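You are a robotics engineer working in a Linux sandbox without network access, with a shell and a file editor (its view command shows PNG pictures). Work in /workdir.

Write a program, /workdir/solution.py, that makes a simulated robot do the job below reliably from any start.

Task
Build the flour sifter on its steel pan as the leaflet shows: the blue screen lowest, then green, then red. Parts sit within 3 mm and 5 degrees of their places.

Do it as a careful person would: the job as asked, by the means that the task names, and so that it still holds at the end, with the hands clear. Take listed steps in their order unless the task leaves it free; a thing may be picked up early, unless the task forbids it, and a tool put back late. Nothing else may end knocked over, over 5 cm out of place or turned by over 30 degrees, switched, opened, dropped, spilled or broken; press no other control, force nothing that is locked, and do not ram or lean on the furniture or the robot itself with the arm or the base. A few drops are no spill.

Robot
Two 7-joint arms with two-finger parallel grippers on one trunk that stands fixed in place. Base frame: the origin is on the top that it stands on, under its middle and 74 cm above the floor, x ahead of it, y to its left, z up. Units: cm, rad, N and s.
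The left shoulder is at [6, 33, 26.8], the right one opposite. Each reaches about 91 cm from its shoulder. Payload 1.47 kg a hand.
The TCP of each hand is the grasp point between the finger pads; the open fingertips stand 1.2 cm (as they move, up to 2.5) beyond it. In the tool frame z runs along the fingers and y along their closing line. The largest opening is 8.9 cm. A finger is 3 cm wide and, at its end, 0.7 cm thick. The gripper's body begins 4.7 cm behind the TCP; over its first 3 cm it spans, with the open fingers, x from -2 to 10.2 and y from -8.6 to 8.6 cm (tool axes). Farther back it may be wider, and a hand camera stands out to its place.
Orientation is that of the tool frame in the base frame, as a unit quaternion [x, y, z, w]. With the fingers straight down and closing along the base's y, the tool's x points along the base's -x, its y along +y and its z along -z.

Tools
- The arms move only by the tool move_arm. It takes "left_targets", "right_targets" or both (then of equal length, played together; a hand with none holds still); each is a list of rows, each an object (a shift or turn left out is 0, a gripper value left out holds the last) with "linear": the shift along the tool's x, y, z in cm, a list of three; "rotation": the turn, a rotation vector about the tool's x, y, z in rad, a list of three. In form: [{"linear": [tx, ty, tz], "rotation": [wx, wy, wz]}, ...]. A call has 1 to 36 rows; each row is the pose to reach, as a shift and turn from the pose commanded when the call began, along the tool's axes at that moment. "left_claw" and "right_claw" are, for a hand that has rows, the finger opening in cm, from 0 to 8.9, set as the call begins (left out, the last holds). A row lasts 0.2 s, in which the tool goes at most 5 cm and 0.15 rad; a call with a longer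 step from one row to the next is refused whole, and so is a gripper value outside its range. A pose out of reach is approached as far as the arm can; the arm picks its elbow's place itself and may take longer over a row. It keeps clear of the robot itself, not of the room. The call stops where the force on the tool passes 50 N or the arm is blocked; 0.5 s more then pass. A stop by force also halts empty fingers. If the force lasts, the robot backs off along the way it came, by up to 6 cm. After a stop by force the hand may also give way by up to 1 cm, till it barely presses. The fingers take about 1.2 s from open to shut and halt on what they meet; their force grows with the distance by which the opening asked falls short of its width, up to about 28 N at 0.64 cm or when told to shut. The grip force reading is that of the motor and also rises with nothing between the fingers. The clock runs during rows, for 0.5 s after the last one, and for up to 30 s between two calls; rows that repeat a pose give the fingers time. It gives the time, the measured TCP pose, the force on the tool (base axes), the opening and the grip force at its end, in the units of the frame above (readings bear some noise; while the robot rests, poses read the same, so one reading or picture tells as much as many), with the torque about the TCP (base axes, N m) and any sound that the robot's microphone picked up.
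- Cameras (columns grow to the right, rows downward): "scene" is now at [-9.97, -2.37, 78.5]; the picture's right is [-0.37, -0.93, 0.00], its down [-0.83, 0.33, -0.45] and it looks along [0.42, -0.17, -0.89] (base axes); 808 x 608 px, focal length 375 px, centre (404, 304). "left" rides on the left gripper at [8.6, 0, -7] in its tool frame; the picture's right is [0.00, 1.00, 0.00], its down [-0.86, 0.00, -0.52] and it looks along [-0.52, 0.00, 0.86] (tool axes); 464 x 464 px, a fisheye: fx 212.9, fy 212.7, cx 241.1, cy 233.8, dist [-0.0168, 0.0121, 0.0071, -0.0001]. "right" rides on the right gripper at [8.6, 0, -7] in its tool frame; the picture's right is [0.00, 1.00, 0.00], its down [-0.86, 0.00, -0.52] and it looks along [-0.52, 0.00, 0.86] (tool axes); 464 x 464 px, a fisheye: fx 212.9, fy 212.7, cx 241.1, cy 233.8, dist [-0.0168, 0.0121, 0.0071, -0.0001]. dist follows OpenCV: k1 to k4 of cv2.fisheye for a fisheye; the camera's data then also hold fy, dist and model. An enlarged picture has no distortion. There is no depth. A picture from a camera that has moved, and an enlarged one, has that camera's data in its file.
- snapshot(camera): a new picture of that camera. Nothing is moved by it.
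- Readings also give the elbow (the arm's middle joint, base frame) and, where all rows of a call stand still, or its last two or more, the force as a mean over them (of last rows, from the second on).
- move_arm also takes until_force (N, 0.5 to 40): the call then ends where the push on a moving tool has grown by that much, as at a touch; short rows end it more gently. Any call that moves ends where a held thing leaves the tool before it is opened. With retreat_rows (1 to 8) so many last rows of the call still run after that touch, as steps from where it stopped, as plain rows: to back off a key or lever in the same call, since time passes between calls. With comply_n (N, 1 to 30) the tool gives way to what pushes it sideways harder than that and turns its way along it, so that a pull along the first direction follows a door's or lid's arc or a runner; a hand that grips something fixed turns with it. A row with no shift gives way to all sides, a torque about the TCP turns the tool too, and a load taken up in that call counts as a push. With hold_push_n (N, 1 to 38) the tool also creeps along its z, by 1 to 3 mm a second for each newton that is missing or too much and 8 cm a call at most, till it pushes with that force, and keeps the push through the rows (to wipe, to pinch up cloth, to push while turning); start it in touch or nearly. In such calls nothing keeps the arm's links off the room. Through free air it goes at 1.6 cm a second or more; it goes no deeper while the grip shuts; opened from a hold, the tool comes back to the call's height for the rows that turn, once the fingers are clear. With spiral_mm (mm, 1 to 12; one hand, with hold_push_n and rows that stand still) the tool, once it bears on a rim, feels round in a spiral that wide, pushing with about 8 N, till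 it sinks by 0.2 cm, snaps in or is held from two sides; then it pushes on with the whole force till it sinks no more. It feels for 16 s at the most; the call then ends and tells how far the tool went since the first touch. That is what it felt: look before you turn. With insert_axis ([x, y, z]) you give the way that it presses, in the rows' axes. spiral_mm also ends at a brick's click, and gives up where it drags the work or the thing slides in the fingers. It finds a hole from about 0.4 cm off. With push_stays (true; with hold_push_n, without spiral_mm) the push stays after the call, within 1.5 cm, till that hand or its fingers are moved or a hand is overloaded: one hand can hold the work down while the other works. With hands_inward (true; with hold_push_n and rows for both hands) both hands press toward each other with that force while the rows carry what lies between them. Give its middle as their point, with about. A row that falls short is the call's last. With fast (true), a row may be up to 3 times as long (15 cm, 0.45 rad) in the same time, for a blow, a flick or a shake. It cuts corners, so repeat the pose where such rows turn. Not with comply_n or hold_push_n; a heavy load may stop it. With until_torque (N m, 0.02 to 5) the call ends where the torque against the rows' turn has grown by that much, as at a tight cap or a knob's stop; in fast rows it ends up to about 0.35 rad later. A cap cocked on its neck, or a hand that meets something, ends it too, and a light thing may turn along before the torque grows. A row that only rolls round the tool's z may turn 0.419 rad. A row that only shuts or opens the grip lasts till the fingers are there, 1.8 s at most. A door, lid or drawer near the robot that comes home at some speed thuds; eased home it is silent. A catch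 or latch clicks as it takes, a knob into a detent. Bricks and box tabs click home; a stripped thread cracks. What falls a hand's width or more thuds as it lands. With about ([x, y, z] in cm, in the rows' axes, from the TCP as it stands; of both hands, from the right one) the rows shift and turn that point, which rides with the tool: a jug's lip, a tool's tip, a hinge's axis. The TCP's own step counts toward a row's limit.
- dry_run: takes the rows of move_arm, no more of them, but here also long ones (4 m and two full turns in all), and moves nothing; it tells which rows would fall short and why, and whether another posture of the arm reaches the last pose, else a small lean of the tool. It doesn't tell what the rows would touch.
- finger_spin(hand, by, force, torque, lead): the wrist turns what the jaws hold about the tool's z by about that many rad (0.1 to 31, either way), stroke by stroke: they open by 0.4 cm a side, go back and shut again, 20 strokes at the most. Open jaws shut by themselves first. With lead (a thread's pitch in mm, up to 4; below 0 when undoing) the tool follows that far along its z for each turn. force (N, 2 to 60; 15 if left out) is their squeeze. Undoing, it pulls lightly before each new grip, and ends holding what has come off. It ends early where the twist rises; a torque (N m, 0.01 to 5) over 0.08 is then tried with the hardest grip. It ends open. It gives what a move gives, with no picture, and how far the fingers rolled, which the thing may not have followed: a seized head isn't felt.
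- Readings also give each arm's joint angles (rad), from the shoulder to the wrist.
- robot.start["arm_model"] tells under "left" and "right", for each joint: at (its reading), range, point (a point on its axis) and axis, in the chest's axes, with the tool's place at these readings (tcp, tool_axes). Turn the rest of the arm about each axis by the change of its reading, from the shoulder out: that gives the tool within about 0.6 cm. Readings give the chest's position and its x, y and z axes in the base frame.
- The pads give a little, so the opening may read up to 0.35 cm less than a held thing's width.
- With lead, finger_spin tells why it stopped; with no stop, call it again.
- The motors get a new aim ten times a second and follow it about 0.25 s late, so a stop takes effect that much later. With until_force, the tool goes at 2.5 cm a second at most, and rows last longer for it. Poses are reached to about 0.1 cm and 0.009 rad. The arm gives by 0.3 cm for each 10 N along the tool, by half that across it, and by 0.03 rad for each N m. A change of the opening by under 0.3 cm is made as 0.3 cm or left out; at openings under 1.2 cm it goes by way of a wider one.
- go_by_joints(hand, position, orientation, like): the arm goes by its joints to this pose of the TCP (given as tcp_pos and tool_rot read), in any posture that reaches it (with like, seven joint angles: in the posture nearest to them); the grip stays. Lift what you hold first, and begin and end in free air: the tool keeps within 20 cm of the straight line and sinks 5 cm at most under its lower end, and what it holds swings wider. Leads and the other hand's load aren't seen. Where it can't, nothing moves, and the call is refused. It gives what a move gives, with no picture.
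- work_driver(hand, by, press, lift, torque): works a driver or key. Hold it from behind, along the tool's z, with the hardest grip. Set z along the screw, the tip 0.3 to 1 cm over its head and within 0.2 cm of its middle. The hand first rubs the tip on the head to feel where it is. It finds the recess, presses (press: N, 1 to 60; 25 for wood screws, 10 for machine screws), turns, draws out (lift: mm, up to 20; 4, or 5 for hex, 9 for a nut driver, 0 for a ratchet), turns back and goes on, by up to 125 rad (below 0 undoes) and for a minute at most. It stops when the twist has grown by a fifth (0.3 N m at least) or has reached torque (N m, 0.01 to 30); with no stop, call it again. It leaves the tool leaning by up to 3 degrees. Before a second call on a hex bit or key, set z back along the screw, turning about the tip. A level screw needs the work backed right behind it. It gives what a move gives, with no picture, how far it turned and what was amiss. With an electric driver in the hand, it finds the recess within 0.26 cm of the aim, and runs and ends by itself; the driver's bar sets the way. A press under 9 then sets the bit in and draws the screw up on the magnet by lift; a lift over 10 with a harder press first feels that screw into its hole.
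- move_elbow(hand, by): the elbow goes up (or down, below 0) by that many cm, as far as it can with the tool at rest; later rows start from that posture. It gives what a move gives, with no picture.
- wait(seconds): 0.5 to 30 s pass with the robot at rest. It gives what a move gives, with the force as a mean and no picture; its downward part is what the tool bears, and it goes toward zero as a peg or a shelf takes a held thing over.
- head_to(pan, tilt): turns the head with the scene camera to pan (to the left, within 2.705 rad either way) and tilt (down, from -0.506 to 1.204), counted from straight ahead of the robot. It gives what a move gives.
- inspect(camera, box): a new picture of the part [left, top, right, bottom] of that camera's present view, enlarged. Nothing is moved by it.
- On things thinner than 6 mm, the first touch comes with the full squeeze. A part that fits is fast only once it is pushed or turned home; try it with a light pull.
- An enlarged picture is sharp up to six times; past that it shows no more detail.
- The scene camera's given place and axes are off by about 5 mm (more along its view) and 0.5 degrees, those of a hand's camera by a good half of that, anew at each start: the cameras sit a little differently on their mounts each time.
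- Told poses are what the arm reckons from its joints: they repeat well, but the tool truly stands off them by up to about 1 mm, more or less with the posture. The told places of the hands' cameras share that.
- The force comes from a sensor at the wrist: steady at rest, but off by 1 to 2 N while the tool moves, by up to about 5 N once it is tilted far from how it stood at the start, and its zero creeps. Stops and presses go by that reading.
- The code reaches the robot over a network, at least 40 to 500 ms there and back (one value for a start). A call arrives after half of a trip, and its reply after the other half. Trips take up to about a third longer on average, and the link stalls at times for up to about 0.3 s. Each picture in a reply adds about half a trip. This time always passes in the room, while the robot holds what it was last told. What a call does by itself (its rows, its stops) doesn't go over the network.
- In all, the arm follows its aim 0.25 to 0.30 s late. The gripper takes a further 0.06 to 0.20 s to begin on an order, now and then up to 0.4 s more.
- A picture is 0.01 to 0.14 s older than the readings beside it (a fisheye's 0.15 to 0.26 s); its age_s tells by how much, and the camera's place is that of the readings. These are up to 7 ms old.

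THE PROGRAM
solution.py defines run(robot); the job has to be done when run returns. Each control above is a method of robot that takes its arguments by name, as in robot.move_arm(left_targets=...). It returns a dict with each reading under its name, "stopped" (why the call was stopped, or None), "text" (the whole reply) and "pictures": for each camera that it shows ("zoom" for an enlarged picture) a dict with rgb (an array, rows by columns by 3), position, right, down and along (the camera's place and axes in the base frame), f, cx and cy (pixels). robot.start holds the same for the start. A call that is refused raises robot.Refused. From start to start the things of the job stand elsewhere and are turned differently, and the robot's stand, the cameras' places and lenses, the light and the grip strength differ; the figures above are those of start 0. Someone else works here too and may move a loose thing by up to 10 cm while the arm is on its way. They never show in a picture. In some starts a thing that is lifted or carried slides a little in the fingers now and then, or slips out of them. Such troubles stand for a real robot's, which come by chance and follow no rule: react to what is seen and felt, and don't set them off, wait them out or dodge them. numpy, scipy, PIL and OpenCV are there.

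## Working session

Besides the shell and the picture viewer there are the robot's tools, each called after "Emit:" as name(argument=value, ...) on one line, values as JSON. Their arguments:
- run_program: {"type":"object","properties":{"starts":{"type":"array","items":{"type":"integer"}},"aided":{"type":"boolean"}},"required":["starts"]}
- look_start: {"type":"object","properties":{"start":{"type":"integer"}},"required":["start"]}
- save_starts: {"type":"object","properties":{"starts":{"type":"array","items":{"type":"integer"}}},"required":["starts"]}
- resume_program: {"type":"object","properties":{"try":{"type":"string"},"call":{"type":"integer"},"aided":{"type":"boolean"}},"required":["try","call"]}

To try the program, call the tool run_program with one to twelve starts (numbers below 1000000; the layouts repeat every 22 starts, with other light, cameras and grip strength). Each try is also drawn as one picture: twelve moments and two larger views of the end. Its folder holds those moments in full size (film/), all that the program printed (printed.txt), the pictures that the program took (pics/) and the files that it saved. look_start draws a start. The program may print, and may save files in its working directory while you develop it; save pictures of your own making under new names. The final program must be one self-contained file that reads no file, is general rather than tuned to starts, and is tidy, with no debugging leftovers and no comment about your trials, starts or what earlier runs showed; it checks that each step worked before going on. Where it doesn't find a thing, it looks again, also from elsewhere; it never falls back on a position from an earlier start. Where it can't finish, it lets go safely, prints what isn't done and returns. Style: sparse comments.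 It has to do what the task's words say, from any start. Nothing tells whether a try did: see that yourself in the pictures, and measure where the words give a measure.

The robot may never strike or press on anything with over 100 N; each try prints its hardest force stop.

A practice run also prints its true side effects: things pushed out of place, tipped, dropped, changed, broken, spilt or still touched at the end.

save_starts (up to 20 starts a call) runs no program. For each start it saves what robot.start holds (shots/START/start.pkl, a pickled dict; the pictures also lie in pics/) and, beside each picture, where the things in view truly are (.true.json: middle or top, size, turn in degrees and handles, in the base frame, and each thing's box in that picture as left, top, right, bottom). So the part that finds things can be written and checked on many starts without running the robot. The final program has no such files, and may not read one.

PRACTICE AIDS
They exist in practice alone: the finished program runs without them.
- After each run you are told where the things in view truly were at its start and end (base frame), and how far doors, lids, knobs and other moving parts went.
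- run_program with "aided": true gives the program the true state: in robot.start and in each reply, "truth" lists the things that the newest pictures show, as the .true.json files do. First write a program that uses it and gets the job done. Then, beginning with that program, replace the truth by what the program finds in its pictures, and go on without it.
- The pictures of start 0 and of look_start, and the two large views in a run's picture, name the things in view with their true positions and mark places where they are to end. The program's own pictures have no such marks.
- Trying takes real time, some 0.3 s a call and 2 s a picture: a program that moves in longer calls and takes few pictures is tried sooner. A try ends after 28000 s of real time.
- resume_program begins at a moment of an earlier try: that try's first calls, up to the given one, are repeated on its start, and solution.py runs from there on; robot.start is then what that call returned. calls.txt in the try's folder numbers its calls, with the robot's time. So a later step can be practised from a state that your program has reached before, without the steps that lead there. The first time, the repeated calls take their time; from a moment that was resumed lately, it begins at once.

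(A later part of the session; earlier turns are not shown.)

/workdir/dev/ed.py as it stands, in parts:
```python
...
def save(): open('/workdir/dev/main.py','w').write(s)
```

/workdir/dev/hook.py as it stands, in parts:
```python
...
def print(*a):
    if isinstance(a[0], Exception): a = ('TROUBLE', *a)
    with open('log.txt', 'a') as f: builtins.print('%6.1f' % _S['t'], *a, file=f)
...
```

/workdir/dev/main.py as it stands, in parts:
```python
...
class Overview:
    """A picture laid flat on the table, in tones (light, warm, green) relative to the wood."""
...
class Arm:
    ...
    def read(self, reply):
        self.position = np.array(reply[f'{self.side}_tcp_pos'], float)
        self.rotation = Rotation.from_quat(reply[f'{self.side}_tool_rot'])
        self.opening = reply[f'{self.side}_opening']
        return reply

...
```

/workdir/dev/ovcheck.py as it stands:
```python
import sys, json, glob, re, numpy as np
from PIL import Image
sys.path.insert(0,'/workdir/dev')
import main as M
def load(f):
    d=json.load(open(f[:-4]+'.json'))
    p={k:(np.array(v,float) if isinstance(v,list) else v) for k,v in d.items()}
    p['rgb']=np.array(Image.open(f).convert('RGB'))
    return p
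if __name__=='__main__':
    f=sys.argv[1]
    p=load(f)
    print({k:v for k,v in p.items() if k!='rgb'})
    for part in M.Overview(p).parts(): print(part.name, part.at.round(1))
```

```bash
cd /workdir; cat > dev/moved.py <<'E'
import sys, glob, numpy as np
sys.path.insert(0,'/workdir/dev')
import main as M
from ovcheck import load
from numpy.linalg import norm
for d in sorted(sum((glob.glob(a) for a in sys.argv[1:]),[])):
    txt=open(d+'/printed.txt').read()
    if 'Setback' not in txt: continue
    print(d, '|', txt.strip().replace('\n',' | '))
    last=None
    for f in sorted(glob.glob(d+'/pics/*_zoom.png')):
        import json
        if json.load(open(f[:-4]+'.json'))['position'][2]<60: continue
        parts=M.Overview(load(f)).parts()
        if last is not None:
            for p in parts:
                if all(norm(p.at-q.at)>1.2 or p.name!=q.name for q in last):
                    gone=[q for q in last if q.name==p.name and all(norm(q.at-r.at)>1.2 for r in parts)]
                    if gone:
                        q=min(gone,key=lambda q:norm(q.at-p.at))
                        print('   ',f[-12:-9],p.name,q.at[:2].round(1),'->',p.at[:2].round(1),round(norm(p.at-q.at),1))
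        last=parts
E
python3 dev/moved.py 'runs/042_*' 'runs/043_*'
```

```text
runs/042_start1012 | Setback: the sweeper is not where it was | The sifter is built.
    154 sweeper [42.6  1.6] -> [36.2  1.8] 6.4
    154 green screen [ 45. -12.] -> [ 40.4 -25. ] 13.8
runs/042_start1013 | Setback: the fingers met something on the way down to the frame | The sifter is built.
    037 frame [24.8 11.8] -> [18.4 14.6] 7.0
runs/042_start1015 | Setback: the frame is not where it was | The sifter is built.
    104 frame [33.   2.4] -> [30.6  8.8] 6.8
    104 frame [33.   2.4] -> [ 45.  -18.4] 24.0
runs/042_start1016 | Setback: the frame is not between the fingers | The sifter is built.
    035 frame [ 11.8 -10. ] -> [  7.4 -13.2] 5.4
runs/042_start1021 | Setback: the sweeper is not between the fingers | The sifter is built.
    089 sweeper [47.6 11.6] -> [42.4 14.6] 6.0
    089 blue screen [ 46.4 -26. ] -> [37.  -4.2] 23.7
runs/043_start1024 | Setback: the red screen is not where it was | The sifter is built.
    215 red screen [ 33.4 -37. ] -> [ 26.6 -37.4] 6.8
    215 green screen [37.4 20. ] -> [37.6  1.2] 18.8
runs/043_start1027 | Setback: the frame is not seen upright in the fingers | The sifter is built.
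    120 frame [ 17.6 -12.4] -> [ 23.4 -18.4] 8.3
    120 blue screen [ 33.2 -20.2] -> [36.2 -3.8] 16.7
runs/043_start1028 | Setback: the frame is not between the fingers | The sifter is built.
    187 frame [24.6 14.2] -> [24.6 21.6] 7.4
    187 sweeper [47.8  2.4] -> [ 39.8 -14.6] 18.8
runs/043_start1032 | Setback: the green screen is not between the fingers | The sifter is built.
    134 green screen [35.  15.2] -> [27.4 20.4] 9.2
    134 blue screen [ 39.4 -10.6] -> [34.6  0.8] 12.4
```

```bash
cd /workdir; cmp solution.py dev/main.py && cmp solution.py runs/043_start1034/solution.py && cmp solution.py runs/042_start1012/solution.py && echo same
python3 - <<'E'
from PIL import Image, ImageDraw
import glob, json, os
W=220
def zooms(d): return sorted(glob.glob(d+'/pics/*_zoom.png'))
def num(f): return int(os.path.basename(f)[:3])
rows=[]
for d,n in [('runs/043_start1027',120),('runs/042_start1016',35),('runs/042_start1021',89),('runs/043_start1028',187),('runs/043_start1032',134),('runs/042_start1013',37)]:
    z=zooms(d); i=[num(f) for f in z].index(n)
    rows.append((d,z[max(0,i-4):i+3]))
for d in ['runs/042_start1022','runs/043_start1031']:
    z=zooms(d); rows.append((d,z[-14:-7])); rows.append((d,z[-25:-18]))
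im=Image.new('RGB',(7*W,len(rows)*W))
for r,(d,fs) in enumerate(rows):
    for c,f in enumerate(fs):
        p=Image.open(f).convert('RGB').resize((W,W))
        ImageDraw.Draw(p).text((3,3),d[-4:]+':'+os.path.basename(f)[:3],fill=(255,255,0))
        im.paste(p,(c*W,r*W))
im.crop((0,0,7*W,6*W)).save('m.png'); im.crop((0,6*W,7*W,10*W)).save('m2.png')
E
sed -n 78,108p runs/043_start1027/calls.txt | tr '\n' ';'
```

```text
same
78 126.3 s inspect;79 126.8 s dry_run;80 128.2 s move_arm;81 131.2 s move_arm;82 132.7 s move_arm;83 136.2 s move_arm;84 136.4 s inspect;85 136.9 s inspect;86 138.0 s move_arm;87 141.5 s move_arm;88 144.6 s move_arm;89 145.8 s move_arm;90 146.3 s dry_run;91 149.0 s move_arm;92 151.2 s go_by_joints;93 154.3 s go_by_joints;94 157.3 s go_by_joints;95 158.6 s head_to;96 158.9 s inspect;97 162.6 s go_by_joints;98 165.8 s go_by_joints;99 166.1 s dry_run;100 167.6 s move_arm;101 171.4 s move_arm;102 171.6 s inspect;103 172.2 s dry_run;104 174.3 s move_arm;105 175.7 s go_by_joints;106 176.3 s dry_run;107 177.6 s move_arm;108 182.4 s move_arm;
```

View /workdir/m.png

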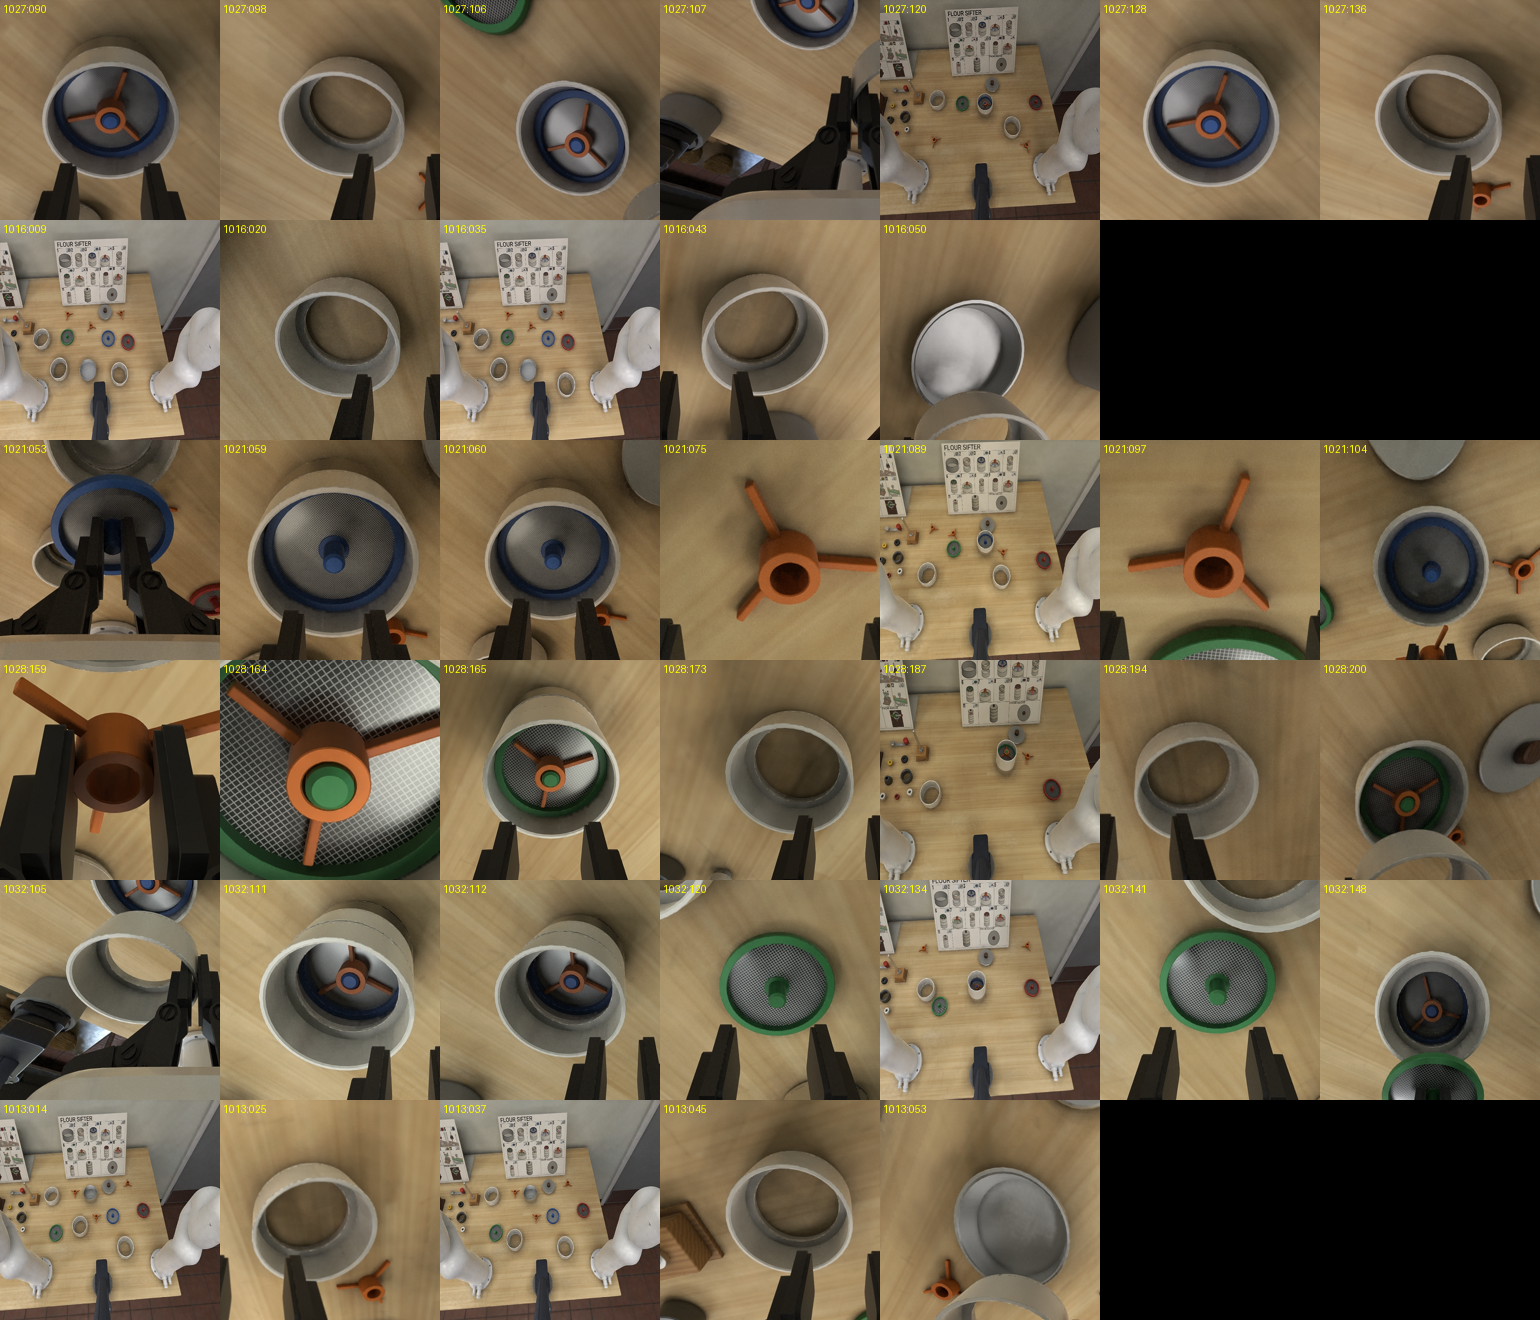

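View /workdir/m2.png

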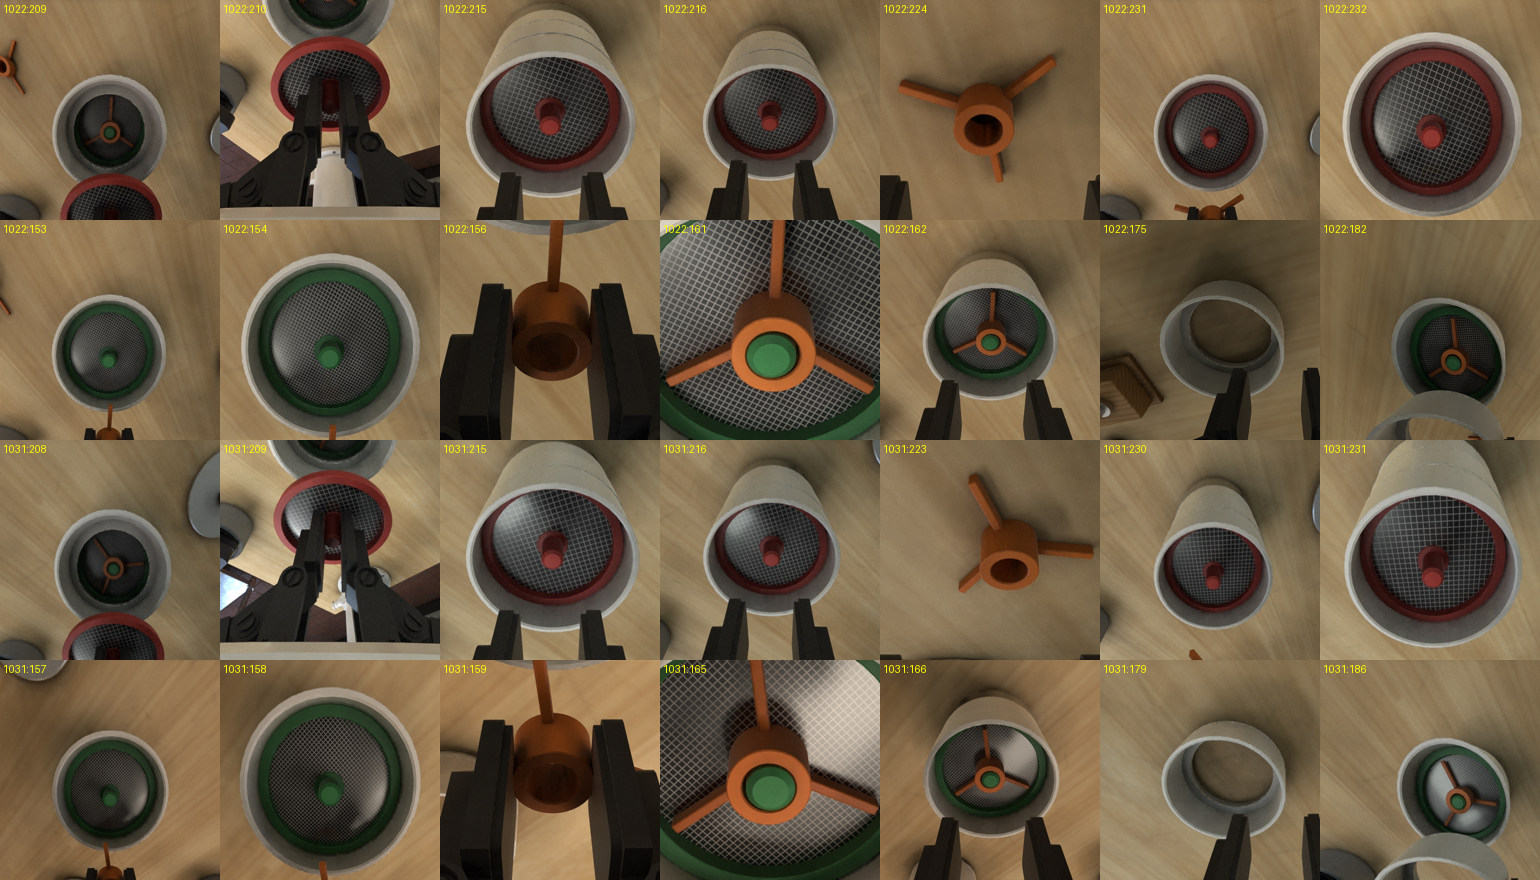

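```bash
cd /workdir; python3 - <<'E'
from PIL import Image, ImageDraw
import glob, os, numpy as np
W=220
im=Image.new('RGB',(7*W,2*W))
for r,d in enumerate(['runs/042_start1022','runs/043_start1031']):
    for c,f in enumerate(sorted(glob.glob(d+'/pics/*_zoom.png'))[-7:]):
        p=Image.open(f).convert('RGB').resize((W,W))
        ImageDraw.Draw(p).text((3,3),d[-4:]+':'+os.path.basename(f)[:3],fill=(255,255,0))
        im.paste(p,(c*W,r*W))
im.save('m.png')
D={1001:((27.7,5.4),[(27.8,4.7,-88),(28.1,4.8,-50),(26.9,5.7,152)]),
1012:((36.4,-22.2),[(37.0,-22.0,19),(35.6,-22.5,-158),(37.0,-21.8,32)]),
1013:((41.8,5.8),[(42.1,6.5,67),(41.1,5.7,-167),(41.2,5.9,172)]),
1014:((26.6,-2.1),[(25.8,-1.9,167),(25.8,-1.9,164),(27.3,-2.1,5)]),
1015:((45.2,-18.5),[(45.9,-18.1,30),(45.9,-18.5,-6),(44.8,-19.1,-119)]),
1016:((14.2,5.9),[(13.7,6.4,134),(13.8,5.3,-123),(14.0,6.6,105)]),
1017:((36.4,-4.9),[(36.1,-4.3,128),(36.0,-5.5,-127),(37.0,-4.4,45)]),
1018:((27.5,3.0),[(26.9,3.2,166),(27.0,2.7,-152),(28.3,2.7,-26)]),
1019:((35.1,2.3),[(34.4,2.4,167),(34.4,2.6,154),(35.1,1.7,-86)]),
1020:((31.1,1.7),[(31.8,1.6,-19),(30.4,1.5,-158),(30.4,2.1,151)]),
1021:((35.2,-4.0),[(35.0,-4.5,-117),(35.5,-3.4,62),(34.5,-4.2,-156)]),
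1022:((26.6,6.0),[(26.0,5.6,-150)]),
1023:((27.6,5.4),[(27.6,4.8,-88),(27.5,4.7,-95),(27.0,5.8,152)]),
1024:((32.4,0.2),[(32.2,-0.5,-110),(32.0,0.7,131),(33.1,0.4,21)]),
1025:((26.7,-1.7),[(27.4,-1.2,36),(27.2,-1.1,47),(26.7,-0.8,98)]),
1026:((29.4,2.4),[(30.0,2.8,28),(29.3,3.1,97),(29.8,1.7,-63)]),
1027:((34.1,-3.1),[(33.4,-2.9,164),(33.4,-3.4,-163),(34.0,-3.9,-93)]),
1028:((35.0,-13.0),[(34.8,-12.3,110),(34.3,-12.5,145),(35.2,-13.6,-71)]),
1029:((29.6,2.0),[(29.6,2.7,90),(29.0,1.5,-144),(29.5,2.6,98)]),
1030:((35.2,-17.6),[(34.6,-18.0,-147),(35.3,-18.3,-83),(34.4,-17.5,170)]),
1031:((28.7,-0.2),[(28.2,-0.5,-147),(29.4,-0.6,-39)]),
1032:((31.3,0.7),[(30.9,0.1,-120),(30.7,0.1,-130),(30.5,0.9,165)]),
1033:((34.6,-1.4),[(35.0,-2.0,-62),(35.3,-1.6,-13),(34.9,-0.7,72)]),
1034:((36.4,-22.3),[(37.0,-21.9,35),(35.6,-22.6,-158),(37.0,-21.7,48)])}
u=lambda a:np.array([np.cos(np.radians(a)),np.sin(np.radians(a))])
rad=[(np.array(s[:2])-p)@u(s[2]) for p,ss in D.values() for s in ss]
print('mean offset along yaw',np.mean(rad).round(3),'n',len(rad))
for k in (0.81,np.mean(rad)):
    e=sorted(((np.linalg.norm(np.array(s[:2])-k*u(s[2])-p).round(2),n) for n,(p,ss) in D.items() for s in ss),reverse=True)
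    print(round(k,2),[(float(a),b) for a,b in e[:6]],'median',np.median([a for a,_ in e]))
E
grep -nE "open\(|imread|imwrite|pickle|json|truth|start [0-9]|TODO|debug" solution.py; grep -n "print(" solution.py; grep -n "#" solution.py
```

```text
mean offset along yaw 0.732 n 69
0.81 [(0.28, 1021), (0.23, 1031), (0.23, 1018), (0.22, 1019), (0.21, 1023), (0.2, 1029)] median 0.1
0.73 [(0.2, 1025), (0.2, 1021), (0.16, 1001), (0.15, 1031), (0.15, 1018), (0.15, 1017)] median 0.08
989:            print(f'Setback: {trouble}')
1000:            print('The hands could not be taken clear.')
1007:    print('Not done: ' + ', '.join(left) if left else 'The sifter is built.')
18:    edges: list         # circles that show in a picture: radius, height
19:    solids: list        # rings that block the view: inner and outer radius, foot, top
20:    tip: float = 0.0    # height of the fingertips over the foot in the grip
21:    offset: float = 0.0  # distance of the grip from the axis
22:    width: float = 0.0  # thickness at the grip
23:    entry: float = 0.0  # way from the first possible touch down to the seat
43:# The leaflet's order, with the height of each part's foot.
57:CREEP = 0.05  # of the hand away from its shoulder, as it comes down on something
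58:ENTERED = 0.55  # from this height over its seat a part slides home when let go
69:    at: np.ndarray  # middle of its foot
70:    tilt: np.ndarray = field(default_factory=lambda: np.zeros(3))  # rotation vector
84:# Geometry
156:# Pictures
180:    weights = np.float32([0.35 if shape is SCREEN else 1, 1.3, 1.3])  # a mesh is full of colourless edges
556:    hold: np.ndarray   # the part's foot in the tool frame
557:    grasp: np.ndarray  # pose at the part
558:    put: np.ndarray    # pose at the stack
580:        self.tried = []   # plans for the next part
581:        self.ghosts = []  # parts that were not confirmed by a close look
585:    # What is known of the table
693:    # Measuring with a hand's camera; places are as that camera sees them
755:    # Planning
799:                    cost += 12 * abs(lean) * (shape is FRAME)  # a curved wall twists between leaning pads
851:    # The steps
885:            held = self.locate_load(plan)  # it may have slid in the fingers
898:            # The joints have play: aim toward the pan's axis, so that it doesn't add up.
933:        uncovered = part.shape is LID and self.locate(arm, below, 1.0)  # from above, the open stack resembles the lid
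```

View /workdir/m.png

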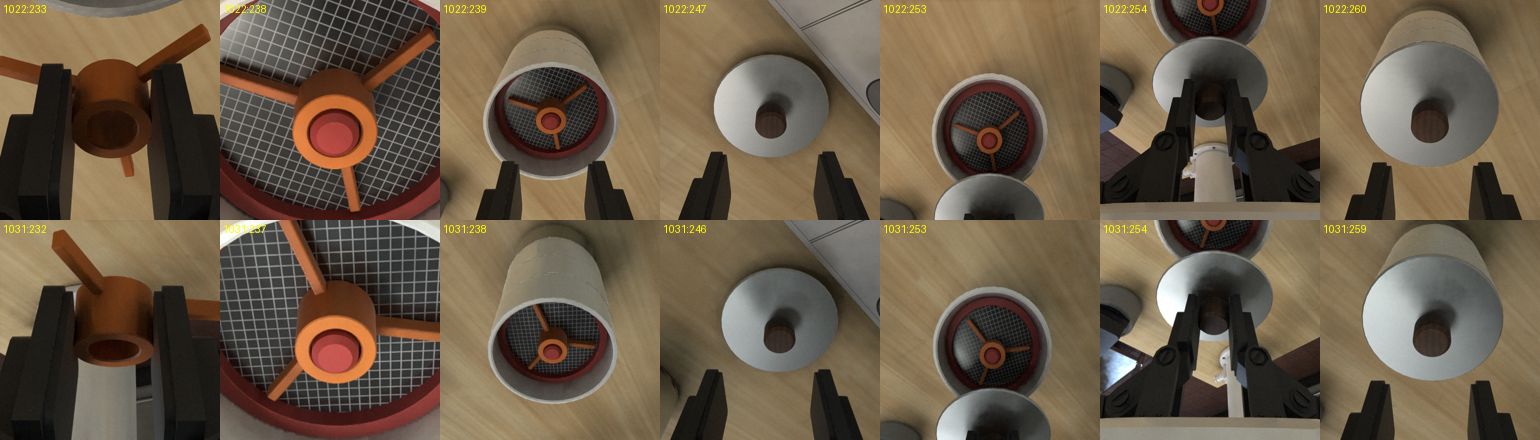

